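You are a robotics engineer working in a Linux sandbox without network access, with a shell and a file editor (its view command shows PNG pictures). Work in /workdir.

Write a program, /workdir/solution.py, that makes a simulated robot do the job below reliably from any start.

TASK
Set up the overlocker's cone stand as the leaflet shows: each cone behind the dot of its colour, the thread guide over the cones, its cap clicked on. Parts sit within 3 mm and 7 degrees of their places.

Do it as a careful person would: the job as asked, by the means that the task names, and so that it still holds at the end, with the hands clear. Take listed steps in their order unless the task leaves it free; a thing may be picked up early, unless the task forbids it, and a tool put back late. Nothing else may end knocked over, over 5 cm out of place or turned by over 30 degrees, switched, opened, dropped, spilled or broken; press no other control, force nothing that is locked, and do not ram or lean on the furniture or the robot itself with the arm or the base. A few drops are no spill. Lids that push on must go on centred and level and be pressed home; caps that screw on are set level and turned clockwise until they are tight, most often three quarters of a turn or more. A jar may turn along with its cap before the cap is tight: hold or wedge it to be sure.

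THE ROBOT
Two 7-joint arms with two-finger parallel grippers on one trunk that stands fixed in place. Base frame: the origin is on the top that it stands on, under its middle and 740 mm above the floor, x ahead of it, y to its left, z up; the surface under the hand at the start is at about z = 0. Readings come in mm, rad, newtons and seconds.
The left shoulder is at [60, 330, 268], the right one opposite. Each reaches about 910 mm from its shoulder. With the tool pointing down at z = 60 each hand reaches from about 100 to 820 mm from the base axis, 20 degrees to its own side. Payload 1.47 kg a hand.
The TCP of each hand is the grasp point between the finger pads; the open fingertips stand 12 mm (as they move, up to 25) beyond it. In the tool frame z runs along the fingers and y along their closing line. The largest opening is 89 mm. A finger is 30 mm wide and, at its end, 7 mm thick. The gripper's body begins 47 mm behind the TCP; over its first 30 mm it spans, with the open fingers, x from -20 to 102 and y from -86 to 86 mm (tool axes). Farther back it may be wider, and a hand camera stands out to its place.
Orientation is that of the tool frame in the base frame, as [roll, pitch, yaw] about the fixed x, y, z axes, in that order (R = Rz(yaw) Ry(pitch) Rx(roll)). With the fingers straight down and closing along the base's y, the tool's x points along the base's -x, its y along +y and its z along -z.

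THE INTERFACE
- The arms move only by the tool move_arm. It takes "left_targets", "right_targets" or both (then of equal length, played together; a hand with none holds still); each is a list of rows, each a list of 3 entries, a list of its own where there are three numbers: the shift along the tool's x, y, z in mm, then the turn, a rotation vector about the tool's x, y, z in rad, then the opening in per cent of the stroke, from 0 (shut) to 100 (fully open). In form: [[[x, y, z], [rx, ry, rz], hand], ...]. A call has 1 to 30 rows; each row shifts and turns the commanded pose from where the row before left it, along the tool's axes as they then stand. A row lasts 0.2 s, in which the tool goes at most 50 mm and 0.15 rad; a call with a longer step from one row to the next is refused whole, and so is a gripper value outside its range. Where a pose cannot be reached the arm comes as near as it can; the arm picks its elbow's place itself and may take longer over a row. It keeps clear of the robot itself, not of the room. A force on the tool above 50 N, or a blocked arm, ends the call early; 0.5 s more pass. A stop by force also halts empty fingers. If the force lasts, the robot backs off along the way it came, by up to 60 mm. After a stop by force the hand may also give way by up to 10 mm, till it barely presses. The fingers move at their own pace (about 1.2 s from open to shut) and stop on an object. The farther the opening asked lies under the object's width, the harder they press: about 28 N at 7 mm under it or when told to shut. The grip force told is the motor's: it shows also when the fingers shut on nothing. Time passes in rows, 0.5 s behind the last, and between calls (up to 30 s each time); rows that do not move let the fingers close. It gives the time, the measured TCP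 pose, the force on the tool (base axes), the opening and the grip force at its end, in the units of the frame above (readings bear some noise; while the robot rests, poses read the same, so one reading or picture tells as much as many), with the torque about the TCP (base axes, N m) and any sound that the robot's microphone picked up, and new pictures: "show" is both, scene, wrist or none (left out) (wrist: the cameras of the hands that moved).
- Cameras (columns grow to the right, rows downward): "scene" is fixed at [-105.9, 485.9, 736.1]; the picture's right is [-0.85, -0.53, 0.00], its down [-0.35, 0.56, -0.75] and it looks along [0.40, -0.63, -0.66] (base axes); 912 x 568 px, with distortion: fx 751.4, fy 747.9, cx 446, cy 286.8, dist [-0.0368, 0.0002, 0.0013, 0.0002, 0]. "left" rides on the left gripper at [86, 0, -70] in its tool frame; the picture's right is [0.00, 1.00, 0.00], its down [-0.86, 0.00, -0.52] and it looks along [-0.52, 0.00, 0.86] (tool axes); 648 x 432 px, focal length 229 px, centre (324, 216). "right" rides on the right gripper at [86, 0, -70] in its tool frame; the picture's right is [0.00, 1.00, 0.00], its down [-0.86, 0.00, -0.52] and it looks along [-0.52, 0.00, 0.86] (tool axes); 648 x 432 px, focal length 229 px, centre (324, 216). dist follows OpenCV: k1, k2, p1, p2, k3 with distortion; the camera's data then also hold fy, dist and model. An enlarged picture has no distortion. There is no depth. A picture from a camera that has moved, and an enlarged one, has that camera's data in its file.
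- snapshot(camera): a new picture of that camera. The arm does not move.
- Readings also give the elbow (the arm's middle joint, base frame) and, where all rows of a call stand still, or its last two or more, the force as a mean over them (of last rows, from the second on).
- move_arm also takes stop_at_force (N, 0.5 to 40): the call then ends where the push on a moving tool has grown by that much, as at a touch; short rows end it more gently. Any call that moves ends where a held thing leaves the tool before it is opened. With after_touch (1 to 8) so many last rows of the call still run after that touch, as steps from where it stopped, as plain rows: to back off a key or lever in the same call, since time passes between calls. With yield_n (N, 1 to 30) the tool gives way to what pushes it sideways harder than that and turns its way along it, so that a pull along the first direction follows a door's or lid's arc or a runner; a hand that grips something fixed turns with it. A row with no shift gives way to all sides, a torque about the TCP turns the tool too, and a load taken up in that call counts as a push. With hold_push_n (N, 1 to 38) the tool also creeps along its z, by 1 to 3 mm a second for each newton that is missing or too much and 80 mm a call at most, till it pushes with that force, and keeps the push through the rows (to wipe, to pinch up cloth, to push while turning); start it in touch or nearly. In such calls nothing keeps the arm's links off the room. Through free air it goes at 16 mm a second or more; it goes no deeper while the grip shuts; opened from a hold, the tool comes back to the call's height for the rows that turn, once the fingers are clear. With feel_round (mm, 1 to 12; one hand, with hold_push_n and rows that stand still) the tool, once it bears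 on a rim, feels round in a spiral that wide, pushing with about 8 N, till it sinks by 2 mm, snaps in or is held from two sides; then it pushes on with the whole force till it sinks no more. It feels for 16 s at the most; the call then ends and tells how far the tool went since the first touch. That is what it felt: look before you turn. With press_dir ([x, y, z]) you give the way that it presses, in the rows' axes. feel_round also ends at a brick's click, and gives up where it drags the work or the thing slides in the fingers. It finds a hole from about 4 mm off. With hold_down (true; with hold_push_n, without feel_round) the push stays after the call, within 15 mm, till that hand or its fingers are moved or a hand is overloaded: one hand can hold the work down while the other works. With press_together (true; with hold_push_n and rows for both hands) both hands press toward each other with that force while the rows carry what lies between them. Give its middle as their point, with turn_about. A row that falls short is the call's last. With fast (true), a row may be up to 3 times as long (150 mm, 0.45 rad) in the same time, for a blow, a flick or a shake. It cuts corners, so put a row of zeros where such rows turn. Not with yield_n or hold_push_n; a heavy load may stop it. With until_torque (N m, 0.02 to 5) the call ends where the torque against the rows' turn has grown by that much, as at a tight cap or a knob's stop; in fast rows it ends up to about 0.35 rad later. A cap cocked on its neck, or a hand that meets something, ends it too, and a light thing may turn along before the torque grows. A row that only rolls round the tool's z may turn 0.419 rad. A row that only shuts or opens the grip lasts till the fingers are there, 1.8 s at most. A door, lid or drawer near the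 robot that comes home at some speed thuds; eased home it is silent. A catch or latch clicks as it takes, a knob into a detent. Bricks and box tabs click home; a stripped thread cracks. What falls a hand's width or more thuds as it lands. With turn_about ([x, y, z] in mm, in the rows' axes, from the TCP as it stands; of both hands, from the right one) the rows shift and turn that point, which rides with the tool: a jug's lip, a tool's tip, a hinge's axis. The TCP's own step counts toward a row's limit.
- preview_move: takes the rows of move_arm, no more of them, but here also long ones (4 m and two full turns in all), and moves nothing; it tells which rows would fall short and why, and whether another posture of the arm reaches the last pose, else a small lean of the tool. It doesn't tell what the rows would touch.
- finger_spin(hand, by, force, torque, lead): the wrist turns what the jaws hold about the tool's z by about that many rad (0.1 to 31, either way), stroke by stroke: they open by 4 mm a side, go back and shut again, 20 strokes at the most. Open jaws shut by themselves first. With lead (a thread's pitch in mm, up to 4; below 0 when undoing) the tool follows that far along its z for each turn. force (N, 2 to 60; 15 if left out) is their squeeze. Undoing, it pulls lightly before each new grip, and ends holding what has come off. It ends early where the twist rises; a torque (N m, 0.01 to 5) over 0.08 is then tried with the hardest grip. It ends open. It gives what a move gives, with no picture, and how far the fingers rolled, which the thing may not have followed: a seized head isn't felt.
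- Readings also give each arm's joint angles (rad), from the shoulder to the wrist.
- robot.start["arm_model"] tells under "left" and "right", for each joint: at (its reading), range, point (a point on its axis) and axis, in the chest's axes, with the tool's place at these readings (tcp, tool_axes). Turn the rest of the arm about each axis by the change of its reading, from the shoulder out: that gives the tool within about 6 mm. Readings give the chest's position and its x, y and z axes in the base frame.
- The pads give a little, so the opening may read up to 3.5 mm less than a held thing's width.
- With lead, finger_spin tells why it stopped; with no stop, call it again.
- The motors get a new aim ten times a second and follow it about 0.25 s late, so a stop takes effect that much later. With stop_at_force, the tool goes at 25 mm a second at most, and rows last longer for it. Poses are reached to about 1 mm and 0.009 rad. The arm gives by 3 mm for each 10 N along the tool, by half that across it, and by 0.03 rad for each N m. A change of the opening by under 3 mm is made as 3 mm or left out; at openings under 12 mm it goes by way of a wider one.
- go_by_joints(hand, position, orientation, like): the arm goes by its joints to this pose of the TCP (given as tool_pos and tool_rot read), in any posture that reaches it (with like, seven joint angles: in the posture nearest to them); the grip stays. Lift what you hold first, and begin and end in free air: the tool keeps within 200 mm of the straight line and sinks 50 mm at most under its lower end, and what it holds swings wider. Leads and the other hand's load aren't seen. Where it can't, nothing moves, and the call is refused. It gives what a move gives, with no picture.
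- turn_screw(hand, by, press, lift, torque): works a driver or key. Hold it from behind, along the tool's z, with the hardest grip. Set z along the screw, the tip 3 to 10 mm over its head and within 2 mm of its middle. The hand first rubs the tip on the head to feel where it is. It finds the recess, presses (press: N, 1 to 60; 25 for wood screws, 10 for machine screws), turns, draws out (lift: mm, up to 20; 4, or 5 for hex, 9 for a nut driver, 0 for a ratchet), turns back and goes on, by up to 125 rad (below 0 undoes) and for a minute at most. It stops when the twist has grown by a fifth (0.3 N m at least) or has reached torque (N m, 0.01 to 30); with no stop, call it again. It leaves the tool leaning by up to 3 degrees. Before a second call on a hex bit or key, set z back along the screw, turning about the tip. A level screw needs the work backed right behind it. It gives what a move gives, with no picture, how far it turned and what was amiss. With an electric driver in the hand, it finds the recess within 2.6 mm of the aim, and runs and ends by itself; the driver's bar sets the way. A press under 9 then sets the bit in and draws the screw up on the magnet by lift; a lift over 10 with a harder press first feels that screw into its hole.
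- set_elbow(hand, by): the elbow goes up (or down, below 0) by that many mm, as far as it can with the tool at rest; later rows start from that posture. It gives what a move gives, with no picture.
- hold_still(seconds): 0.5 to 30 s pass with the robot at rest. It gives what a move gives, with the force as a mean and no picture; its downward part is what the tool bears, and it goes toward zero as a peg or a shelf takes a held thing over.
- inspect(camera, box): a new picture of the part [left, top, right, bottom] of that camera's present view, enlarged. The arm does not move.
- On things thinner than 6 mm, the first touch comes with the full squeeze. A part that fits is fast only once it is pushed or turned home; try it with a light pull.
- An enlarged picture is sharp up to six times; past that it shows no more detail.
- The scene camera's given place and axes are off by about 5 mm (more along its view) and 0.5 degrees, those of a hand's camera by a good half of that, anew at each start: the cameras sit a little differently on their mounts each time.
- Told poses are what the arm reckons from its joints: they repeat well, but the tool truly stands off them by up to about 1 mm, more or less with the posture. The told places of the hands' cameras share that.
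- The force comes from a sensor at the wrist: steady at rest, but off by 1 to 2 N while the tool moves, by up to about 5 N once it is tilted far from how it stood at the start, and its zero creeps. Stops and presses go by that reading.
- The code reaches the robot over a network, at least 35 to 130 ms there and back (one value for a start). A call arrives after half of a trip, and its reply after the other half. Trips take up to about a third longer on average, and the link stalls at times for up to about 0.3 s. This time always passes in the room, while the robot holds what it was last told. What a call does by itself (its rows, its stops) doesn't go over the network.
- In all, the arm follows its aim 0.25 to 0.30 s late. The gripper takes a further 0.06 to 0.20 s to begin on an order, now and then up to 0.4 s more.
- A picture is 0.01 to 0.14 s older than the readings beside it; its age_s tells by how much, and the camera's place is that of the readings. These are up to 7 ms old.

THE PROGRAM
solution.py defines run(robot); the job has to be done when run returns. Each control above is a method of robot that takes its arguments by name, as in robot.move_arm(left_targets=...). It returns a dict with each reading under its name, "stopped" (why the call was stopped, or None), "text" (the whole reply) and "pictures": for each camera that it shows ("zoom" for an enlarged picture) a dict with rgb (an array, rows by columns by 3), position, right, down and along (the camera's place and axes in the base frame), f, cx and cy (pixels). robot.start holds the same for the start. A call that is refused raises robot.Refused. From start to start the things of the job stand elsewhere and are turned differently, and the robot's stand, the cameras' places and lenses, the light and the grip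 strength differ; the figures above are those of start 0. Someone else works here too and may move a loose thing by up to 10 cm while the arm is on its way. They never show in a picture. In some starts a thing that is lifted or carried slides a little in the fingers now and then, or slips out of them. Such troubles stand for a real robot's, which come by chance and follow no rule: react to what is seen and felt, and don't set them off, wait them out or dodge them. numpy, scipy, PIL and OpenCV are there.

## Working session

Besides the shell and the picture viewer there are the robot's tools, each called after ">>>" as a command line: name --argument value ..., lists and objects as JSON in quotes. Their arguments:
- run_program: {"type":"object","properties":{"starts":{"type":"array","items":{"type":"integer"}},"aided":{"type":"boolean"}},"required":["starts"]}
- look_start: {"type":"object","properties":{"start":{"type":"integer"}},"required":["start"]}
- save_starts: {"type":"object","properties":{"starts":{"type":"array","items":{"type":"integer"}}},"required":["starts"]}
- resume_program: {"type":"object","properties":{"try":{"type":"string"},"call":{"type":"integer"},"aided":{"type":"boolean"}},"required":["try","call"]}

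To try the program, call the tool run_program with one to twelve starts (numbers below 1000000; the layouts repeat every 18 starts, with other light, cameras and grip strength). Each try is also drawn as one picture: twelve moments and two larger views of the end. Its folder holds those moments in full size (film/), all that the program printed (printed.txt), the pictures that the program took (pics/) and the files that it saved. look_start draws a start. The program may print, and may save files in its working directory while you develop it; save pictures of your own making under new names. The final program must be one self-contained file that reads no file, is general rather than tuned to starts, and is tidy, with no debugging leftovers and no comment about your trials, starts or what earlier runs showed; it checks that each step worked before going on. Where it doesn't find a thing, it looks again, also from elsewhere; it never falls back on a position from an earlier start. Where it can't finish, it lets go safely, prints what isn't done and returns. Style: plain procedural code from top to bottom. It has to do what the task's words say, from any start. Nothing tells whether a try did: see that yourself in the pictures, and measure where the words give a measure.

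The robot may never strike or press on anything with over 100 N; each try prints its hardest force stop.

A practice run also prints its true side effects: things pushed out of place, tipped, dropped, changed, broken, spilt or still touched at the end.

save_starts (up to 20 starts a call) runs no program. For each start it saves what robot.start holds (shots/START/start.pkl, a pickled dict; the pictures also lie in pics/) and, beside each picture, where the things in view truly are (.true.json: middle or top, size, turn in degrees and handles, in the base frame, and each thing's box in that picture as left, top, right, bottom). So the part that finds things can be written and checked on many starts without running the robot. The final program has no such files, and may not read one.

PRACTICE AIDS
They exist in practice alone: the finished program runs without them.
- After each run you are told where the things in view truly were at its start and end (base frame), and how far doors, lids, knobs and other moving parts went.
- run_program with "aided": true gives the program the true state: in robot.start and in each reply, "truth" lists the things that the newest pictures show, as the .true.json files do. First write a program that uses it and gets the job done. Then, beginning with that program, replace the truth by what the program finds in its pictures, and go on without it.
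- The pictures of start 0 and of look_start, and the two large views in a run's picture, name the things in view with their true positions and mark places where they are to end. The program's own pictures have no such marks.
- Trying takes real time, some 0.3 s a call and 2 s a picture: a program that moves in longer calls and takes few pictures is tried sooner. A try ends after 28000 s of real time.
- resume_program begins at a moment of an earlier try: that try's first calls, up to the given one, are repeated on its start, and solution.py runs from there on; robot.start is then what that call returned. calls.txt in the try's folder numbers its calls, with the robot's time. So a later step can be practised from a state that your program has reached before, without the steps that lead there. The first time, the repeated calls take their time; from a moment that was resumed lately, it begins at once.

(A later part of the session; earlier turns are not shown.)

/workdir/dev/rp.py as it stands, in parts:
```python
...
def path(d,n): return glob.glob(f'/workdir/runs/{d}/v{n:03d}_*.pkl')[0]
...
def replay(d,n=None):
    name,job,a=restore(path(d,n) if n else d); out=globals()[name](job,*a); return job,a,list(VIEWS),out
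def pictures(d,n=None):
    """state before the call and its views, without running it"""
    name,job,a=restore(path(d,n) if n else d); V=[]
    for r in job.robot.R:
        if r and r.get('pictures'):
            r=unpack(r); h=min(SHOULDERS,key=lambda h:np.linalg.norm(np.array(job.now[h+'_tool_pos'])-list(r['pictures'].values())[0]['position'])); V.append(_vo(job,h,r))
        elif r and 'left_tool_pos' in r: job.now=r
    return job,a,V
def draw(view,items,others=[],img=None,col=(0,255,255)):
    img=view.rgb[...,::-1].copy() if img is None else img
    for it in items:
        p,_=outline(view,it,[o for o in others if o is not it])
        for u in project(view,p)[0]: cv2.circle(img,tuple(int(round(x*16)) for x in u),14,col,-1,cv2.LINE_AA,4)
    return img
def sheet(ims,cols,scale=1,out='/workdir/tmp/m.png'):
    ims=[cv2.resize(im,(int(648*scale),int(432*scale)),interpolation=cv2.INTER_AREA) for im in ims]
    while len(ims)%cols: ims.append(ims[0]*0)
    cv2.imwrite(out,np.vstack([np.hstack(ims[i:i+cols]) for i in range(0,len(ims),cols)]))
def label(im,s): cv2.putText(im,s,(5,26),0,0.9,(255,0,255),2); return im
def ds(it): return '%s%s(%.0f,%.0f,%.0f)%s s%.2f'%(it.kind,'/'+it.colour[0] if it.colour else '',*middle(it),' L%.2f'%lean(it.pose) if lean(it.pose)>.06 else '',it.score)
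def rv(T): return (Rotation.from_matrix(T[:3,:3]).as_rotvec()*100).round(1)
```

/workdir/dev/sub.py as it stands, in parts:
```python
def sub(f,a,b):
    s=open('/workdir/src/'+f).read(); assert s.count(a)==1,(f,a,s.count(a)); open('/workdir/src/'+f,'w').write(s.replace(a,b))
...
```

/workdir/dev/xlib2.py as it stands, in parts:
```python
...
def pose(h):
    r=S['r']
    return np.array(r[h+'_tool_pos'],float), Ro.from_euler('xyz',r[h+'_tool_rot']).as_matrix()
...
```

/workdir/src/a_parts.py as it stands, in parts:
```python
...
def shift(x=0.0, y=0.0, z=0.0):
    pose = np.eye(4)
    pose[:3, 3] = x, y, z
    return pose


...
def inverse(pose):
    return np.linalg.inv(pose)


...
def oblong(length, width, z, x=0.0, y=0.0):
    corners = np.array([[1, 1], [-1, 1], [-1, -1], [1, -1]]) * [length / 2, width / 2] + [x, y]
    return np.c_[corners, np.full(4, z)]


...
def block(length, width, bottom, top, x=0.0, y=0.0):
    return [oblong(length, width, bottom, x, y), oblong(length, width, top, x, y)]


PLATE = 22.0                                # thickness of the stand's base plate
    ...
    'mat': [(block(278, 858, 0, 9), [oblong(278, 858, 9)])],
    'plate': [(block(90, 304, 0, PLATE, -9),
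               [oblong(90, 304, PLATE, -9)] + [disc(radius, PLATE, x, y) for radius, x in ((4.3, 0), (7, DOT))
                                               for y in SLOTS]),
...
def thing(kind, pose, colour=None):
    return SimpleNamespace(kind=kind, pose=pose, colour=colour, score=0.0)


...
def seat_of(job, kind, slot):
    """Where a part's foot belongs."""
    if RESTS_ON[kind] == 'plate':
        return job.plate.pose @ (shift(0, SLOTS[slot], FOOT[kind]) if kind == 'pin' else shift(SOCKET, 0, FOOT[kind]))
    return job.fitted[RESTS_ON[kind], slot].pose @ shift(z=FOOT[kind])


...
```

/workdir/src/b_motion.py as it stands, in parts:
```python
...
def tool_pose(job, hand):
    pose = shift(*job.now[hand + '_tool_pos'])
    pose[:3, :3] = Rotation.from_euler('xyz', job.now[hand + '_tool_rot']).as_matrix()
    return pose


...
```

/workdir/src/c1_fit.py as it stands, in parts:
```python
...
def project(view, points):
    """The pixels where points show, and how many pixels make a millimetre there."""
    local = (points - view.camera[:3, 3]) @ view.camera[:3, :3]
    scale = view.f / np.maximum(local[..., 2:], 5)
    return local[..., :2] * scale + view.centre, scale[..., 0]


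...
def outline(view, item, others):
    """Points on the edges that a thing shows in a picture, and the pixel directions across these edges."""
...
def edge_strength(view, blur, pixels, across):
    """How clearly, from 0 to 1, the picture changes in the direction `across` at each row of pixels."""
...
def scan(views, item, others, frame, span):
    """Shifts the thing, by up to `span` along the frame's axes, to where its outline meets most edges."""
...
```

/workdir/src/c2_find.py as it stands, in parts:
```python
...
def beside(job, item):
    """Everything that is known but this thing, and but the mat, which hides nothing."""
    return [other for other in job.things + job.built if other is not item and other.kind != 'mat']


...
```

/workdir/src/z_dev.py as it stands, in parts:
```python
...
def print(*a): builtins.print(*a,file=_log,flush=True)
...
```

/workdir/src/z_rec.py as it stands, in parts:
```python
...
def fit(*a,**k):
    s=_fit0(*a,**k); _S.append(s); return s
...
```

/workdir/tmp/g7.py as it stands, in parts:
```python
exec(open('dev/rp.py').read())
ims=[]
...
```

```bash
cd /workdir && for d in runs/022_* runs/025_*; do echo "== $d"; awk '/== thin/{f=1} f' $d/log.txt | grep 'sits\|measure_seat' | cut -c1-130 | head -9; done | head -90
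```

```text
== runs/022_start54
== runs/022_start55
== runs/022_start56
== runs/022_start57
== runs/022_start58
== runs/022_start59
== runs/022_start60
== runs/022_start62
== runs/025_start63
  v095 measure_seat [0s] d [-0.1 -0.1 -0. ] r [0.  0.1 0.2] s['0.67']
  v096 sits [0s] thin mast(308,-200,197) s0.72 d [ 0.8  0.2 -0. ] r [-0.1 -0.   0. ] True
  v100 measure_seat [0s] d [-0.1  0.2 -0. ] r [-0.6  0.4  0.5] s['0.64']
  v101 sits [0s] guide(258,-200,251) s0.47 d [-0.1 -0.2  0. ] r [-0.   1.4  0.1] True
  v105 measure_seat [0s] d [-2.5  0.  -0. ] r [ 0.2 -0.2  0. ] s['0.42']
  v107 measure_seat [0s] d [-6.   0.2 -0. ] r [-0.6  0.7 -0.1] s['0.51']
  v108 sits [0s] cap(300,-198,271) s0.73 d [0.2 0.8 0.1] r [ 0.  -2.2 -0. ] True
== runs/025_start64
== runs/025_start65
  v100 measure_seat [0s] d [-0.2 -0.4 -0. ] r [ 0.1  0.1 -0. ] s['0.69']
  v102 measure_seat [0s] d [-0.3 -0.  -0. ] r [-0.1  0.3  0.1] s['0.67']
  v103 sits [0s] thin mast(309,99,198) s0.68 d [ 1.  0. -0.] r [ 0.4 -0.3  0.1] True
  v107 measure_seat [0s] d [-2.  -0.6 -0. ] r [0.4 0.  0.2] s['0.69']
  v108 sits [0s] guide(249,99,250) s0.64 d [-7.6 -0.5  0. ] r [-0.   0.4  0.1] True
  v112 measure_seat [0s] d [-1.1  1.5  0. ] r [0.4 1.6 0. ] s['0.49']
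  v113 sits [0s] cap(299,103,271) s0.71 d [0.6 2.7 0. ] r [-0.1 -0.5 -0. ] True
== runs/025_start66
  v117 measure_seat [0s] d [-0.8 -0.3 -0. ] r [ 0.4 -0.2 -0. ] s['0.67']
  v118 sits [0s] thin mast(308,-200,197) s0.69 d [ 0.9  0.1 -0. ] r [0.  0.3 0.2] True
  v122 measure_seat [0s] d [ 0.1  0.8 -0. ] r [-0.4  0.2  0.2] s['0.64']
  v123 sits [0s] guide(258,-200,251) s0.48 d [-0.2 -0.6  0. ] r [0.3 1.1 0. ] True
  v127 measure_seat [0s] d [-1.7 -0.1 -0. ] r [ 0.   0.6 -0.1] s['0.40']
  v128 sits [0s] cap(309,-202,270) s0.30 d [ 2.5 -1.8 -0. ] r [1.1 0.4 0. ] False
== runs/025_start68
  v099 measure_seat [0s] d [ 0.8  0.9 -0. ] r [ 0.1  0.2 -0.3] s['0.66']
  v101 measure_seat [0s] d [ 0.  -0.3 -0. ] r [ 0.1  0.8 -0.5] s['0.66']
  v102 sits [0s] thin mast(307,-100,198) s0.72 d [-0.5 -0.2 -0. ] r [0.2 0.2 0.2] True
== runs/025_start69
  v094 measure_seat [0s] d [ 0.6 -0.8 -0. ] r [ 0.1  0.1 -0.2] s['0.62']
  v095 sits [0s] thin mast(308,-151,197) s0.67 d [ 0.9 -0.  -0. ] r [ 0.3 -0.2  0.2] True
  v099 measure_seat [0s] d [-0.   0.1 -0. ] r [-0.6  1.5  0.3] s['0.66']
  v100 sits [0s] guide(259,-151,251) s0.48 d [ 1.8 -0.4  0. ] r [1.3 1.4 0.3] True
  v104 measure_seat [0s] d [-1.9  0.2 -0. ] r [-0.1  0.2  0.1] s['0.39']
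  v106 measure_seat [0s] d [-0.9  0.6 -0. ] r [-0.8  0.6 -0.3] s['0.36']
  v108 measure_seat [0s] d [ 0.6 -0.4 -0. ] r [-0.6 -1.1 -0.5] s['0.37']
  v110 measure_seat [0s] d [-0.3 -0.5 -0. ] r [-0.1 -0.5 -0.5] s['0.38']
  v112 measure_seat [0s] d [-1.3  0.4  0. ] r [0.6 0.7 0.6] s['0.36']
== runs/025_start72
  v101 measure_seat [0s] d [-1.1  0.1 -0. ] r [-0.2  0.4  0. ] s['0.68']
  v102 sits [0s] thin mast(258,-200,198) s0.69 d [ 0.9 -0.1 -0. ] r [ 0.1 -0.2 -0.1] True
  v106 measure_seat [0s] d [-2.3  0.5  0. ] r [ 0.1 -0.1  0. ] s['0.71']
  v107 sits [0s] guide(198,-200,250) s0.62 d [-7.2 -0.1  0. ] r [0.1 0.4 0.3] True
  v111 measure_seat [0s] d [-0.1  0.1 -0. ] r [-1.1  0.1 -0.1] s['0.64']
  v112 sits [0s] cap(249,-199,271) s0.63 d [1.  0.8 0. ] r [ 0.8 -0.5 -0. ] True
== runs/025_start73
  v107 measure_seat [0s] d [-0.4  0.4 -0. ] r [-0.3  0.3 -0.2] s['0.62']
  v109 measure_seat [0s] d [ 0.2 -0.6 -0. ] r [ 0.1  0.4 -0.1] s['0.62']
  v110 sits [0s] thin mast(258,-200,197) s0.20 d [ 1.2  0.1 -0. ] r [-0.  -0.1 -0. ] False
  v116 measure_seat [0s] d [-0.3 -0.2 -0. ] r [-0.6 -0.6  0.4] s['0.68']
  v118 measure_seat [0s] d [ 0.1 -0.7 -0. ] r [ 0.  -0.4 -0.1] s['0.66']
```

```bash
cd /workdir && grep -B4 -A1 'left the tool' runs/025_start72/log.txt runs/025_start73/log.txt runs/025_start64/log.txt runs/025_start68/log.txt | grep -v look_again | cut -d/ -f2- | sed 's/025_start//; s/.log.txt//' | cut -c1-150 | head -42; grep -v '^   #' runs/021_start51/log.txt | sed -n '14,30p' | cut -c1-160
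```

```text
72-   #486 687s r m [372.3 144.  154.4] F [ 0.5  0.8 -1.2] w 66.0 0.1    
72-   #487 690s r m [371.7 144.7 106.9] F [ 0.9  0.7 -0.9] w 66.0 0.1 [6]   
72-   #488 692s r m [371.7 144.7 106.8] F [ 1.   1.1 -0.7] w 45.6 26.7    
72-   #489 694s r m [371.9 145.2 135.1] F [ 0.3  0.7 -1.5] w 45.6 27.3 [12]   
72:   #491 696s r m [371.8 144.5 279.4] F [ 0.6  0.8 -0.7] w 0.0 12.8   stopped in row 4 (right hand): the held thing left the tool; the commanded pos
72-cone 2: it slipped out of the fingers
--
73-   #242 337s r m [ 170.5 -651.6  254.3] F [-0.2 -0.6 -0.5] w 49.9 2.4    
73-#243 REFUSED go_by_joints it found no way there; nothing moved [ 336.5 -385.1  253.5]
73-   #244 339s r J [ 169.8 -651.9  253.1] F [-0.3 -0.5 -0.5] w 49.9 2.8  [-1.2  0.3  0.   1.7  3.1 -1.4  0.8]  
73-   #245 341s r J [ 317.4 -486.1  253.3] F [ 0.2  0.1 -0.1] w 49.9 2.3  [-0.5  0.1  0.   1.9  3.  -1.3  1. ]  
73:   #246 343s r J [ 319.4 -290.1  253.4] F [-0.4  0.   0.6] w 48.9 0.0  [ 0.3 -0.1  0.   2.1  3.  -1.2  1.3] stopped (right hand): the held thing le
73-felt 3: it slipped out of the fingers
--
73-  v048 measure_loose [0s] felt(179,-429,13) s0.64 d [-0.3 -0.2 -0.7] r [-0.5 -0.1 -0. ] True
73-   #329 443s r m [ 178.6 -428.8   53.1] F [-0.6  0.3  0.3] w 68.1 0.0    
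73-   #330 445s r m [ 179.  -429.    33.6] F [-0.7  0.4  0.3] w 68.1 0.1 [6]   
73-   #331 446s r m [ 178.9 -429.    33.9] F [-0.7  0.4  0.9] w 49.9 2.6    
73:   #332 447s r m [ 178.6 -428.9   51. ] F [-0.6  0.6 -0.1] w 48.4 0.1 [12]  stopped in row 4 (right hand): the held thing left the tool; the comman
73-felt 4: it slipped out of the fingers
--
64-   #174 262s r m [ 336.4 -644.9   29.9] F [-0.3  0.5  0.4] w 67.7 0.0 [6]   
64-   #175 263s r m [ 336.4 -645.2   30.3] F [-0.4 -0.1  1.6] w 50.0 2.6    
64-   #176 265s r m [ 336.  -652.7   57.7] F [0.2 0.3 0.2] w 50.0 2.6 [12]   
64-   #178 266s r m [ 336.  -652.3  254.3] F [0.  0.5 0.3] w 50.0 2.3    
64:   #179 270s r J [ 316.4 -367.6  276.8] F [0.3 1.  0.8] w 48.2 0.0  [ 0.  -0.2 -0.1  2.1  3.1 -1.2 -0.8] stopped (right hand): the held thing left 
64-felt 1: it slipped out of the fingers
--
68-  v023 measure_loose [0s] felt(97,-467,5) s0.69 d [-0.2  0.3  0.3] r [ 0.   0.1 -0. ] True
68-   #174 274s r m [  96.9 -466.8   44.7] F [ 0.3 -0.8 -0.6] w 68.1 0.0    
68-   #175 276s r m [  96.8 -466.7   24.2] F [ 0.4 -0.3 -0.9] w 68.1 0.0 [6]   
68-   #176 278s r m [  96.8 -467.    25.3] F [-0.4 -0.5  0.9] w 47.4 17.8    
68:   #177 279s r m [  96.9 -466.9   29.4] F [ 0.5 -0.5 -0.6] w 53.3 1.0 [12]  stopped in row 2 (right hand): the held thing left the tool; the comman
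68-felt 1: it slipped out of the fingers
--
68-  v044 measure_loose [0s] felt(232,-357,15) s0.68 d [ 0.1 -0.3 -0.3] r [ 0.1  0.3 -0. ] True
68-   #299 451s r m [ 231.1 -356.8   54.1] F [ 0.5 -0.8 -0.7] w 68.1 0.1    
68-   #300 453s r m [ 231.5 -357.1   34.8] F [ 0.5 -0.7 -0.5] w 68.1 0.0 [6]   
68-   #301 455s r m [ 231.4 -357.1   35.2] F [ 0.4 -0.5  0.4] w 48.8 8.7    
68:   #302 456s r m [ 231.5 -357.1   42.8] F [ 0.6 -0.3 -0.6] w 58.5 0.1 [12]  stopped in row 2 (right hand): the held thing left the tool; the comman
68-felt 4: it slipped out of the fingers
--
  v010 sits [0s] pin(257,-264,63) s0.68 d [0.2 0.2 0. ] r [-0.4 -0.3 -0. ] True
== pin 1 real 271 cpu 41
 take pin(233,119,60) s0.50 left cost 11 flip False put toollean 0.00 pitch -0.00
  v011 look_again [0s] -felt(39,-470,5) s0.41
  v012 measure_loose [0s] pin(233,119,60) s0.80 d [-0.6  0.2  0. ] r [-0.1  0.2  0. ] True
  v013 measure_grip [0s] d [ 0.4 -0.8 -0.7] r [ 0.1 -0.5  0. ] s0.68
  v014 measure_seat [0s] d [ 1.6  0.8 -0. ] r [-0.  -0.  -0.1] s['0.70']
  v015 sits [0s] pin(259,-188,64) s0.72 d [ 0.2 -1.2 -0. ] r [-0.2  0.1  0. ] True
== pin 2 real 318 cpu 42
 take pin(232,174,58) s0.46 left cost 9 flip False put toollean 0.01 pitch -0.00
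  v016 look_again [1s] 
  v017 measure_loose [0s] pin(233,171,58) s0.80 d [ 1.  -2.7  0.1] r [-0.3 -0.4  0. ] True
  v018 measure_grip [0s] d [-1.1 -0.6  1.2] r [ 0.1  0.7 -0. ] s0.71
  v019 measure_seat [0s] d [ 0.1  0.3 -0.1] r [-0.   0.  -0.1] s['0.72']
  v020 sits [0s] pin(259,-111,64) s0.70 d [ 0.9 -0.1 -0. ] r [ 0.5 -0.2  0. ] True
== pin 3 real 364 cpu 43
 take pin(231,223,60) s0.39 left cost 11 flip True put toollean 0.01 pitch -0.00
```

```bash
cd /workdir && cat > tmp/felt.py <<'E'
import glob,re
for f in sorted(glob.glob('runs/02[2-5]*/log.txt')):
    L=open(f).read().split('\n'); out=[]
    for i,l in enumerate(L):
        if l.startswith(' take felt'):
            kind='P' if ' put ' in l else 'S'
            seq=[]; state=0
            for m in L[i+1:i+40]:
                if m.startswith((' take','==')): break
                g=re.search(r' w ([\d.]+) ([\d.]+) (\[6\])?',m)
                if not g: continue
                if state==0 and g.group(3): state=1; continue
                if state==1:
                    seq.append('%s/%s%s'%(g.group(1),g.group(2),'!' if 'left the' in m else ''))
                    if len(seq)==2 or 'left the' in m: break
            if seq: out.append(kind+' '+' '.join(seq))
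    print(f[5:16],' | '.join(out[:7]))
E
python3 tmp/felt.py
```

```text
022_start54 P 50.0/2.4 50.0/2.5 | P 50.0/3.0 49.6/2.8 | S 47.6/5.5 47.6/5.6 | P 50.0/2.6 49.3/0.1! | P 50.0/2.7 50.0/2.5 | P 49.0/0.1 59.5/0.1 | P 50.0/2.8 50.0/2.6
022_start55 P 50.0/3.5 50.0/2.9 | P 50.0/3.0 50.0/2.2 | P 50.0/2.9 50.0/3.5 | P 50.0/3.2 50.0/2.5
022_start56 P 68.0/0.7 67.7/0.1 | P 50.0/3.0 50.0/2.6 | P 50.0/3.0 49.7/2.4 | S 47.5/5.4 47.5/6.0 | P 44.6/14.5 50.0/7.6! | P 47.9/15.7 50.4/5.1! | S 47.5/4.9 47.5/5.1
022_start57 P 50.1/3.0 50.1/2.9 | P 50.1/4.1 50.1/2.8 | P 50.1/3.2 50.1/2.9 | S 47.7/5.2 47.7/5.2 | P 49.5/3.1 49.5/3.1 | S 48.0/5.1 48.0/4.6 | P 50.1/3.0 50.1/2.4
022_start58 P 50.1/2.8 50.1/1.9 | P 50.1/3.5 50.1/2.9 | P 50.1/2.8 50.1/2.9 | S 47.7/4.7 47.7/5.0 | P 50.1/3.7 50.1/3.0
022_start59 P 50.5/3.0 50.5/2.2 | P 50.5/3.5 50.5/2.6 | P 50.5/2.6 50.5/2.0 | S 45.9/0.1 60.1/0.1 | S 48.4/4.2 48.4/4.7 | P 50.5/3.1 49.9/2.2
022_start60 P 49.9/2.6 49.9/2.6 | P 49.9/3.1 49.9/2.8 | P 49.9/2.3 49.9/2.9 | S 47.7/5.4 47.7/5.0 | P 49.9/3.1 49.9/2.8
022_start62 P 50.2/2.6 50.2/2.4 | P 50.5/2.7 50.2/2.4 | P 50.5/3.0 50.2/2.2 | S 47.9/5.0 47.9/5.0 | P 50.2/3.8 50.2/2.3
025_start63 P 50.0/3.3 50.0/2.2 | P 50.5/2.9 50.0/2.4 | P 50.5/2.6 50.5/2.5 | P 48.8/0.1 60.0/0.0 | P 50.0/2.4 50.0/2.6
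025_start64 P 50.0/2.6 50.0/2.6 | P 50.0/3.5 50.0/2.8 | S 47.9/5.6 47.5/4.6 | P 49.3/2.9 49.3/2.9 | P 50.0/3.3 50.0/2.6
025_start65 P 50.0/2.5 50.0/2.1 | P 50.4/2.5 50.0/2.9 | P 50.0/3.3 50.0/2.7 | S 47.6/5.5 47.6/5.3 | P 49.6/3.1 49.6/2.6
025_start66 P 50.4/3.1 50.0/2.5 | P 50.0/2.3 50.0/2.3 | P 50.4/3.1 50.4/2.8 | S 48.2/5.5 47.9/4.3 | P 50.0/2.6 50.0/1.9
025_start68 P 47.4/17.8 53.3/1.0! | P 49.6/6.0 50.0/2.6 | P 50.0/3.2 50.0/2.9 | P 50.0/2.7 50.0/2.7 | S 47.4/4.9 47.4/5.4 | P 48.8/8.7 58.5/0.1! | P 49.6/1.9 49.6/2.4
025_start69 P 50.5/4.0 49.9/2.7 | P 49.9/2.5 49.9/3.2 | P 49.9/2.9 49.9/2.6 | P 49.6/2.9 49.6/2.7
025_start72 P 50.1/3.0 50.1/2.6 | P 50.1/3.1 50.1/3.0 | P 50.1/3.6 50.1/2.7 | S 48.0/5.9 47.7/5.5 | P 50.1/2.8 50.1/2.6
025_start73 P 50.4/2.8 49.9/2.8 | P 49.9/2.7 49.9/2.7 | P 49.9/2.5 49.9/2.6 | P 49.9/2.6 49.9/2.7 | S 47.3/4.9 47.3/5.2 | P 49.9/2.6 48.4/0.1! | P 49.1/2.7 49.1/3.2
```

```bash
cd /workdir && for s in 63 65 69 72; do echo "== $s"; awk '/== cone 0/{f=1} /== thick/{f=0} f' runs/025_start$s/log.txt | grep 'sits\|measure_grip\|measure_seat' | sed 's/\[0s\]//; s/measure_//' | cut -c1-100 | paste - - - | cut -c1-260 | tr -s ' '; done; awk '/== cone 0/{f=1} /== cone 1/{f=0} f' runs/025_start72/log.txt | tail -14 | cut -c1-150
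```

```text
== 63
 v069 grip d [-0.2 -0.5 -1.3] r [ 0.1 -1. -0. ] s0.71	 v070 seat d [-0.7 0.7 -0. ] r [ 0. -0. 0.] s['0.72', '0.69']	 v071 sits cone/r(258,-314,94) s0.81 d [ 0.1 -0.8 0. ] r [-0.1 -0. -0.1] True
 v074 grip d [ 0.8 0.3 -1.5] r [ 0.2 0.2 -0. ] s0.72	 v075 seat d [ 0.4 -1. -0. ] r [0.1 0.1 0. ] s['0.75', '0.58']	 v076 sits cone/b(258,-238,94) s0.81 d [ 1.2 0.2 -0.1] r [ 0.2 0. -0.1] True
 v079 grip d [ 0.8 -0. -0.6] r [-0. 0.1 -0. ] s0.71	 v080 seat d [0.2 0.5 0. ] r [ 0.4 -0.1 0.1] s['0.73', '0.60']	 v081 sits cone/g(258,-163,94) s0.81 d [ 0.7 -0.6 -0. ] r [-0.1 0.3 -0.1] True
 v084 grip d [ 1.1 -0.4 -1.1] r [-0.3 0.1 0. ] s0.71	 v085 seat d [ 0.6 0.1 -0. ] r [-0.9 1.4 -0.1] s['0.67', '0.55']	 v086 sits cone/y(258,-84,94) s0.74 d [ 0.4 0.2 -0.1] r [-0.2 -1.3 -0.1] True
== 65
 v074 grip d [ 0.5 -0.1 -1.4] r [-0.1 0.1 0. ] s0.72	 v075 seat d [ 0.3 -1.2 0. ] r [ 0.1 -0.6 -0.3] s['0.75', '0.57']	 v076 sits cone/r(259,-15,94) s0.80 d [ 1.1 0.5 -0. ] r [-0. -0.1 -0.1] True
 v079 grip d [ 0.4 0.7 -1.3] r [-0. 0.2 -0. ] s0.65	 v080 seat d [-0.2 0.1 0. ] r [ 0.4 -0.1 -0. ] s['0.71', '0.53']	 v081 sits cone/b(259,59,94) s0.79 d [ 1.2 -2.7 -0.1] r [-0.1 -0.6 0.2] True
 v084 grip d [ 1.4 0.7 -0.6] r [0.1 0.3 0. ] s0.66	 v085 seat d [ 0.6 1. -0. ] r [-2. 2. -0.] s['0.66', '0.59']	 v086 sits cone/g(260,136,95) s0.72 d [ 1. -2.2 -0.1] r [ 1.1 -1.7 0. ] True
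 v089 grip d [ 1. 0.3 -0.9] r [ 0.2 -0. 0. ] s0.72	 v090 seat d [ 0.3 0.9 -0. ] r [-0.4 1.3 -0. ] s['0.58', '0.54']	 v091 sits cone/y(259,215,95) s0.75 d [ 0.2 0.4 -0.1] r [-0.1 -1.3 0. ] True
== 69
 v068 grip d [ 0.6 0. -0.2] r [-0.8 -0.3 0. ] s0.72	 v069 seat d [-0.6 -0.5 -0. ] r [ 2.3 0.9 -0. ] s['0.71', '0.68']	 v070 sits cone/r(259,-264,94) s0.75 d [0.5 2.3 0.1] r [-0. 0.1 -0.1] True
 v073 grip d [ 1.2 -0.3 -0.4] r [-0.4 0.7 -0. ] s0.69	 v074 seat d [-0.2 0.6 0. ] r [ 0.4 1.9 -0.3] s['0.72', '0.53']	 v075 sits cone/b(258,-189,94) s0.80 d [ 0.4 -0.8 0.1] r [-0.1 -1.3 -0.1] True
 v078 grip d [ 0.3 -0. -0.9] r [0.5 0.3 0. ] s0.70	 v079 seat d [ 0. -0. 0.] r [ 0.2 0.3 -0.2] s['0.73', '0.57']	 v080 sits cone/g(257,-114,94) s0.81 d [ 0.7 -1.4 0.2] r [-0.1 -0.1 0.1] True
 v083 grip d [ 0.9 0.4 -1.5] r [-0.3 0.2 -0. ] s0.42	 v084 seat d [ 0.5 -0.5 0. ] r [-0.8 -0.2 0. ] s['0.75', '0.60']	 v085 sits cone/y(258,-36,94) s0.79 d [ 0.9 -0.2 0. ] r [-0.3 0. -0. ] True
== 72
 v068 grip d [ 1.8 -0.1 -0.4] r [ 0.3 0. -0. ] s0.75	 v069 seat d [ 2.5 -1.1 0. ] r [ 0.7 1.2 -0.1] s['0.27', '0.60']	 v070 sits cone/r(210,-314,94) s0.79 d [-0.8 1.1 0. ] r [ 0.1 -1. -0. ] True
 v076 grip d [ 0.5 0. -0.5] r [ 0.4 0.4 -0. ] s0.77	 v079 grip d [ 1. 0.1 -1.3] r [ 0.4 0.3 -0. ] s0.71	 v080 seat d [-3.2 0.4 0. ] r [ 1. -0.3 -0.1] s['0.73', '0.56']
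 v081 sits cone/b(207,-241,94) s0.80 d [-0.2 -2. -0.1] r [-0.4 0. 0.1] True	 v084 grip d [ 1.2 0.3 -1.8] r [ 0.7 -0.3 0. ] s0.70	 v085 seat d [ 0.1 -0.4 0. ] r [0.2 0. 0.3] s['0.63', '0.57']
 v086 sits cone/g(206,-163,94) s0.81 d [-1. 0.1 -0. ] r [-0.3 0.2 0.1] True	 v089 grip d [ 0.3 0.5 -1.1] r [ 0.5 0.4 -0. ] s0.69	 v090 seat d [ 0.2 -0. -0. ] r [ 0.1 -0.2 -0.1] s['0.68', '0.53']
 v091 sits cone/y(207,-85,94) s0.82 d [0.8 0.9 0. ] r [-0.2 0. -0.1] True		
   #464 655s r J [ 281.  -229.5  327.2] F [ 0.5  0.7 -1.5] w 45.6 27.1  [ 0.7 -0.3 -0.   2.1  2.9 -1.4  1.9]  
   #465 657s r J [ 208.8 -313.   327.3] F [ 0.5  0.7 -1.4] w 45.6 27.1  [ 0.4 -0.6  0.   2.3  3.  -1.5  2.5]  
   #466 658s r J [ 209.1 -313.   327.3] F [ 0.2  0.7 -1.8] w 45.6 27.5  [ 0.4 -0.6 -0.1  2.3  3.1 -1.5  2.4]  
   #467 658s r m [ 208.7 -311.8  296.2] F [ 0.2  0.7 -1.8] w 45.6 27.4    
  v068 measure_grip [0s] d [ 1.8 -0.1 -0.4] r [ 0.3  0.  -0. ] s0.75
  v069 measure_seat [0s] d [ 2.5 -1.1  0. ] r [ 0.7  1.2 -0.1] s['0.27', '0.60']
   #470 660s r m [ 214.4 -313.7  218.3] F [ 0.1  0.7 -1.9] w 45.6 26.3    
   #471 662s r m [ 213.6 -313.1  206.5] F [ 0.4  0.5 -1.6] w 45.6 26.9 [5]   
   #472 666s r m [ 212.7 -313.5  145.9] F [-0.5  0.6 -1.1] w 45.6 26.8 [5]   
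   #473 668s r m [ 212.4 -313.5  139.1] F [-1.   0.9 -1.7] w 45.6 27.0 [5]  stopped in row 6 (right hand): touch; the  
   #474 669s r m [ 212.9 -312.6  139.4] F [ 0.4  0.6 -1.2] w 66.0 0.1    
   #475 670s r m [ 212.9 -313.3  217.2] F [ 0.5  0.3 -1.2] w 66.0 0.0    
  v070 sits [0s] cone/r(210,-314,94) s0.79 d [-0.8  1.1  0. ] r [ 0.1 -1.  -0. ] True
   #478 671s r m [ 213.  -313.1  254.5] F [ 0.5  0.6 -1.1] w 66.0 0.1    
```

```bash
cd /workdir && export OMP_NUM_THREADS=1 OPENBLAS_NUM_THREADS=1 && cat > tmp/a.py <<'E'
exec(open('dev/rp.py').read())
import re
ims=[]
d='025_start72'
L=open(f'runs/{d}/log.txt').read()
n=int(re.search(r'v(\d+) sits \[0s\] cone/r',L).group(1))
for k in (n-3,n-2,n-1,n):
    job,a,V,out=replay(d,k); name=os.path.basename(path(d,k))
    its=[a[1]] if 'loose' in name or 'sits' in name else [thing('cone',tool_pose(job,a[0].hand)@inverse(a[0].grip))] if 'grip' in name else [job.plate]
    ims.append(label(draw(V[0],its,[] if 'seat' not in name else job.built[2:]),name))
sheet(ims,2,1.0)
E
python3 tmp/a.py
```

```text
(no output)
```

View /workdir/tmp/m.png

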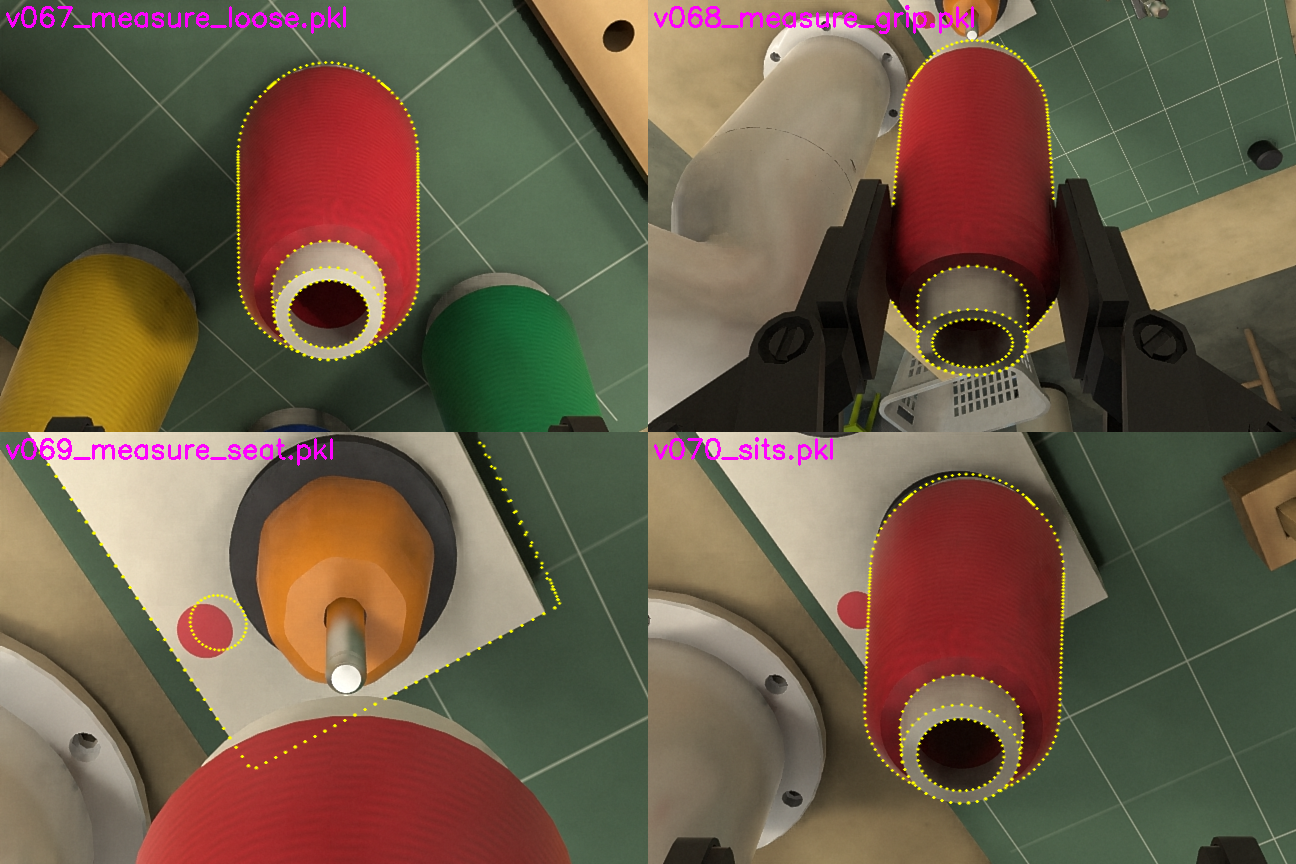

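```bash
cd /workdir && export OMP_NUM_THREADS=1 OPENBLAS_NUM_THREADS=1 && cat > tmp/a.py <<'E'
exec(open('dev/rp.py').read())
d='025_start72'
job,a,V=pictures(d,69); plan,slot=a
held=thing('cone',tool_pose(job,plan.hand)@inverse(plan.grip)); others=beside(job,job.plate)+[held]
seat=seat_of(job,'cone',slot); p0=job.plate.pose; print(p0[:3,3])
for dx in np.arange(-3.6,4.9,1.2):
    row=[]
    for dy in np.arange(-3.6,3.7,1.2):
        it=thing('plate',shift(dx,dy)@p0); pts,ac=outline(V[0],it,others); px,sc=project(V[0],pts[:,None]); row.append(edge_strength(V[0],0.6*np.median(sc),px,ac).mean())
    print('%.1f'%dx,np.array(row)*100,len(pts))
it=thing('plate',p0); scan(V,it,others,seat,(5,5,0)); print(it.pose[:3,3]-p0[:3,3])
it=thing('plate',p0); print(fit(V,it,others,seat,(2,2,.1,0,0,.002),(5,5,0)),it.pose[:3,3]-p0[:3,3])
it2=thing('plate',p0); print(fit(V,it2,others,seat,(2,2,.1,0,0,.002)),it2.pose[:3,3]-p0[:3,3])
sheet([draw(V[0],[it],others),draw(V[0],[it2],others)],2,1.0)
E
python3 tmp/a.py
```

```text
[ 207.6 -200.5    8.6]
-3.6 [19.6 24.7 40.  33.5 19.9 19.7 18.3] 118
-2.4 [29.8 40.7 59.  51.9 32.  33.3 31.2] 130
-1.2 [31.4 40.9 60.  53.3 31.  33.2 30.5] 131
-0.0 [16.7 20.9 35.7 29.7 16.8 16.2 14.3] 130
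1.2 [37.9 42.2 53.2 48.9 37.1 44.5 42.5] 130
2.4 [52.5 55.8 67.1 61.4 49.4 57.2 57.2] 134
3.6 [21.8 25.3 36.4 32.1 21.2 24.2 23.3] 131
4.8 [10.8 13.1 24.6 20.2 10.  10.2  9.7] 132
[ 2.4 -1.2  0. ]
0.5984726890355291 [ 2.4 -0.9  0. ]
0.5504648966445805 [-1.8 -1.   0. ]
```

View /workdir/tmp/m.png

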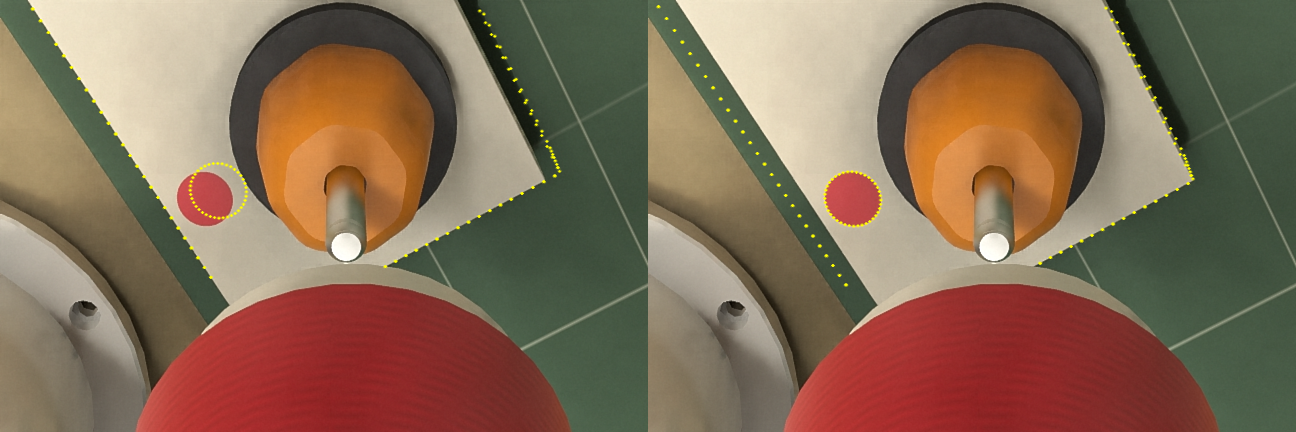

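```bash
cd /workdir && export OMP_NUM_THREADS=1 OPENBLAS_NUM_THREADS=1 && cat > tmp/a.py <<'E'
exec(open('dev/rp.py').read())
import re
ims=[]
for d in ('025_start72','025_start65','025_start69'):
  L=open(f'runs/{d}/log.txt').read()
  ns=[int(x) for x in re.findall(r'v(\d+) measure_seat',L)]
  for n in (ns[0],ns[1],ns[3],ns[5]):
    job,a,V,out=replay(d,n)
    ims.append(label(draw(V[0],[job.plate],beside(job,job.plate)),f'{d[-2:]} {n}'))
sheet(ims,4,0.7)
E
python3 tmp/a.py
```

```text
(no output)
```

View /workdir/tmp/m.png

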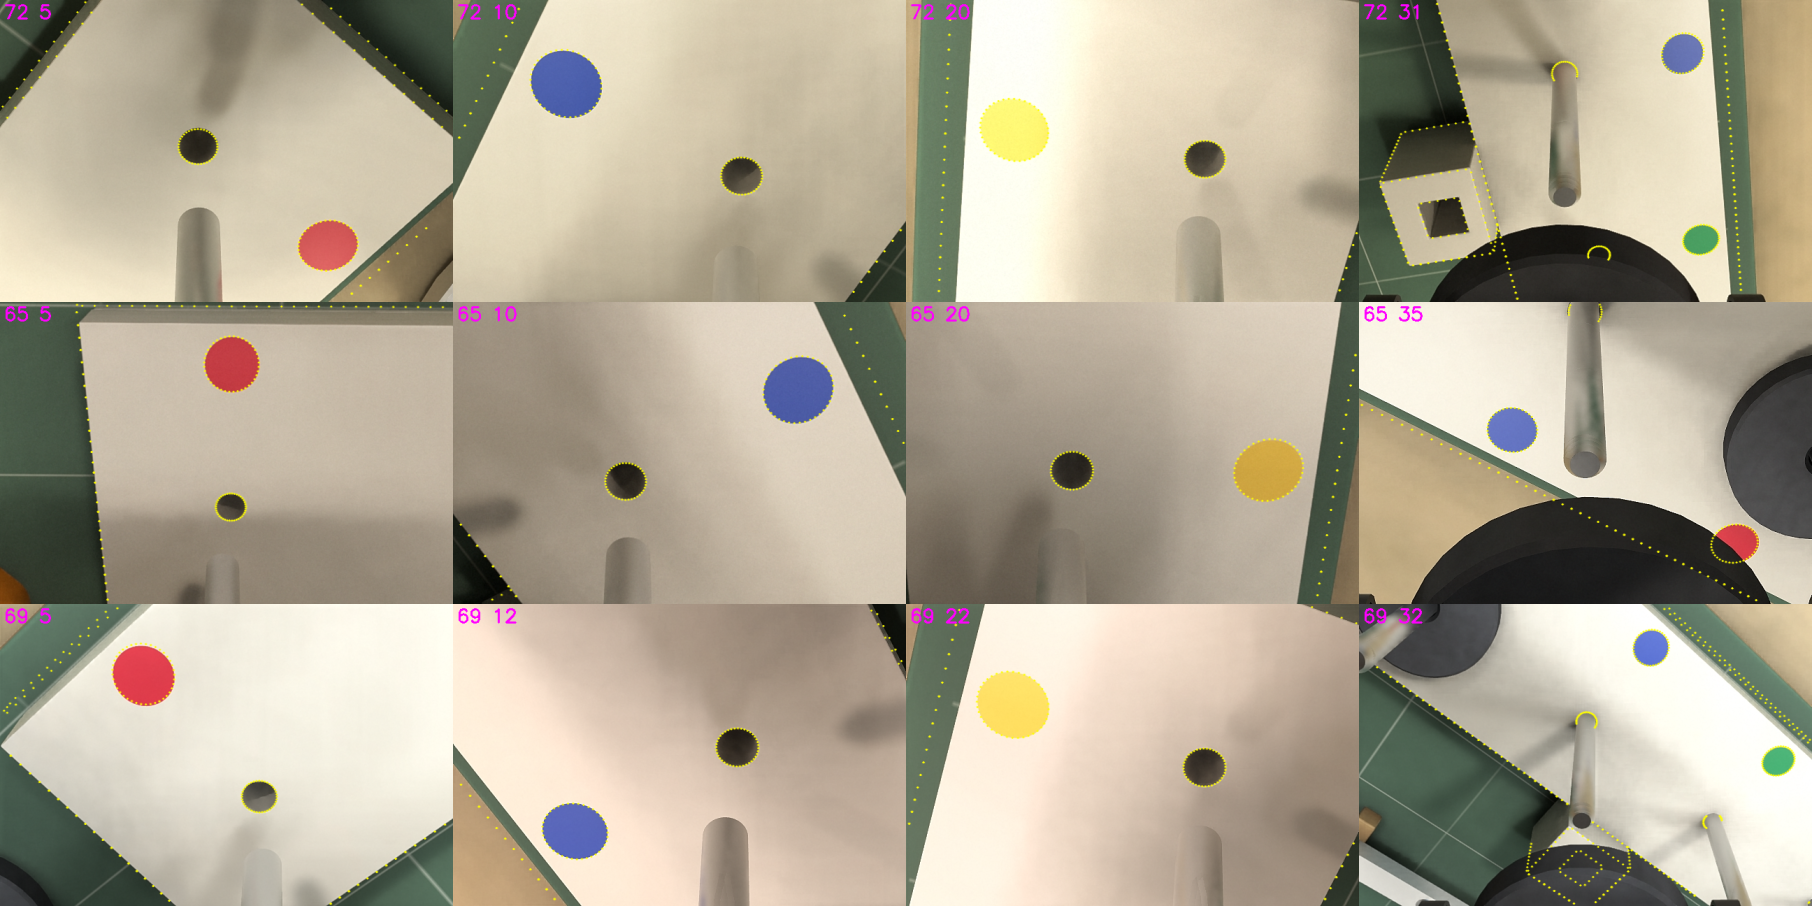

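```bash
cd /workdir && export OMP_NUM_THREADS=1 OPENBLAS_NUM_THREADS=1 && cat > tmp/a.py <<'E'
exec(open('dev/sub.py').read())
sub('src/a_parts.py','block(90, 304, 0, PLATE, -9)','block(86, 304, 0, PLATE, -7)')
sub('src/a_parts.py','oblong(90, 304, PLATE, -9)','oblong(86, 304, PLATE, -7)')
E
cat dev/sub.py; python3 tmp/a.py; cat > dev/recal.py <<'E'
exec(open('/workdir/dev/rp.py').read())
take_note=lambda *a:None
for d in sys.argv[1:]:
    job,a,V,out=replay(d,1)
    pickle.dump(job.mounts,open(f'/workdir/tmp/mounts_{d}.pkl','wb'))
    print(d,[ds(i) for i in job.built],job.plate.pose[:3,3],{h:(M[:3,3],rv(M)) for h,M in job.mounts.items()},flush=True)
E
(python3 dev/recal.py 025_start63 025_start65 025_start66 025_start64 > tmp/r1.txt &  python3 dev/recal.py 025_start68 025_start69 025_start72 025_start73 > tmp/r2.txt; wait); cat tmp/r1.txt tmp/r2.txt | sed 's/array//g'; for s in 63 65 66 64 68 69 72 73; do grep -o "{'left.*" runs/025_start$s/log.txt | head -1; done
```

```text
def sub(f,a,b):
    s=open('/workdir/src/'+f).read(); assert s.count(a)==1,(f,a,s.count(a)); open('/workdir/src/'+f,'w').write(s.replace(a,b))
def subdef(f,name,new):
    import re
    s=open('/workdir/src/'+f).read(); i=s.index('def %s('%name); m=re.search(r'\n\n\n(?=\S)',s[i:]); j=i+m.start()+1 if m else len(s)
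    open('/workdir/src/'+f,'w').write(s[:i]+new.strip('\n')+'\n'+s[j:])
025_start63 ['mat(332,-200,4) s0.49', 'plate(249,-200,20) s0.42', 'rack(234,95,19) s0.41', 'tall block(410,-35,24) s0.24', 'low block(358,-354,21) s0.55'] [ 258.  -199.9    9.1] {'left': (([3.1, 0.7, 0.9]), ([ 0. ,  0.1, -0.2])), 'right': (([0.6, 0.8, 1. ]), ([ 0.5,  0.7, -0.5]))}
025_start65 ['mat(332,100,4) s0.62', 'plate(248,100,20) s0.57', 'rack(234,394,19) s0.35', 'tall block(407,258,24) s0.22', 'low block(357,-56,21) s0.50'] [257.1  99.7   9. ] {'left': (([ 0.5, -0.7,  4.7]), ([0. , 0.7, 0.3])), 'right': (([-2.5,  1.9,  1.4]), ([ 0.2,  0.1, -0.2]))}
025_start66 ['mat(332,-205,4) s0.49', 'plate(249,-201,20) s0.56', 'rack(232,93,19) s0.57', 'tall block(407,-37,24) s0.44', 'low block(357,-355,21) s0.38'] [ 258.2 -200.8    8.8] {'left': (([-1.9,  1.3, -0. ]), ([0.6, 0. , 0.9])), 'right': (([-2.8, -0.1,  2.8]), ([-0.3,  0.3, -0.4]))}
025_start64 ['mat(330,-200,5) s0.43', 'plate(249,-200,20) s0.44', 'rack(232,95,20) s0.58', 'tall block(406,-36,24) s0.51', 'low block(356,-353,22) s0.36'] [ 258.1 -199.9    9.5] {'left': (([ 2.4,  1.3, -1.2]), ([0.4, 0. , 0.8])), 'right': (([1.4, 0.2, 2.2]), ([-0.1,  0.2, -0.7]))}
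025_start68 ['mat(332,-96,5) s0.48', 'plate(249,-100,20) s0.44', 'rack(232,195,20) s0.50', 'tall block(406,64,25) s0.44', 'low block(357,-256,21) s0.37'] [ 257.7 -100.2    9.5] {'left': (([2.8, 0.6, 0.3]), ([ 0.1, -0.6,  0.6])), 'right': (([-1.2,  2.8,  7.2]), ([ 0.7,  0.3, -0.2]))}
025_start69 ['mat(332,-156,4) s0.58', 'plate(249,-150,19) s0.49', 'rack(232,145,19) s0.56', 'tall block(407,14,24) s0.60', 'low block(357,-305,21) s0.49'] [ 258.  -150.2    8.5] {'left': (([ 0.5, -2.6,  3.5]), ([ 0.3, -0.1,  0. ])), 'right': (([ 3.2, -0.6, -2.3]), ([-0.3,  0.1,  0.2]))}
025_start72 ['mat(281,-203,4) s0.51', 'plate(199,-201,20) s0.57', 'rack(182,94,19) s0.59', 'tall block(358,-34,24) s0.23', 'low block(309,-349,21) s0.19'] [ 207.9 -200.7    8.9] {'left': (([-1.1,  1.4, -2.4]), ([ 0.9, -0.2,  0.8])), 'right': (([ 0.6, -1.2, -1.5]), ([-0.3,  0.3, -0. ]))}
025_start73 ['mat(281,-201,4) s0.45', 'plate(199,-200,20) s0.38', 'rack(182,95,19) s0.57', 'tall block(356,-35,24) s0.29', 'low block(306,-349,20) s0.15'] [ 208.  -200.1    8.7] {'left': (([-1.4, -2.1,  1.5]), ([ 0.2, -0.1,  0.6])), 'right': (([-0.2,  0.5,  2. ]), ([ 0.1, -0.5,  0.5]))}
{'left': array([3.1, 0.7, 0.9]), 'right': array([0.6, 0.8, 1. ])}
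{'left': array([ 0.5, -0.7,  4.7]), 'right': array([-2.5,  1.9,  1.4])}
{'left': array([-1.9,  1.3, -0. ]), 'right': array([-2.8, -0.1,  2.8])}
{'left': array([ 2.4,  1.3, -1.2]), 'right': array([1.4, 0.2, 2.2])}
{'left': array([2.8, 0.6, 0.3]), 'right': array([-1.2,  2.8,  7.2])}
{'left': array([ 0.5, -2.6,  3.5]), 'right': array([ 3.2, -0.6, -2.3])}
{'left': array([-1.1,  1.4, -2.4]), 'right': array([ 0.6, -1.2, -1.5])}
{'left': array([-1.4, -2.1,  1.5]), 'right': array([-0.2,  0.5,  2. ])}Traceback (most recent call last):
  File "/workdir/tmp/a.py", line 2, in <module>
    sub('src/a_parts.py','block(90, 304, 0, PLATE, -9)','block(86, 304, 0, PLATE, -7)')
    ~~~^^^^^^^^^^^^^^^^^^^^^^^^^^^^^^^^^^^^^^^^^^^^^^^^^^^^^^^^^^^^^^^^^^^^^^^^^^^^^^^^
  File "<string>", line 2, in sub
FileNotFoundError: [Errno 2] No such file or directory: '/workdir/src/src/a_parts.py'
```

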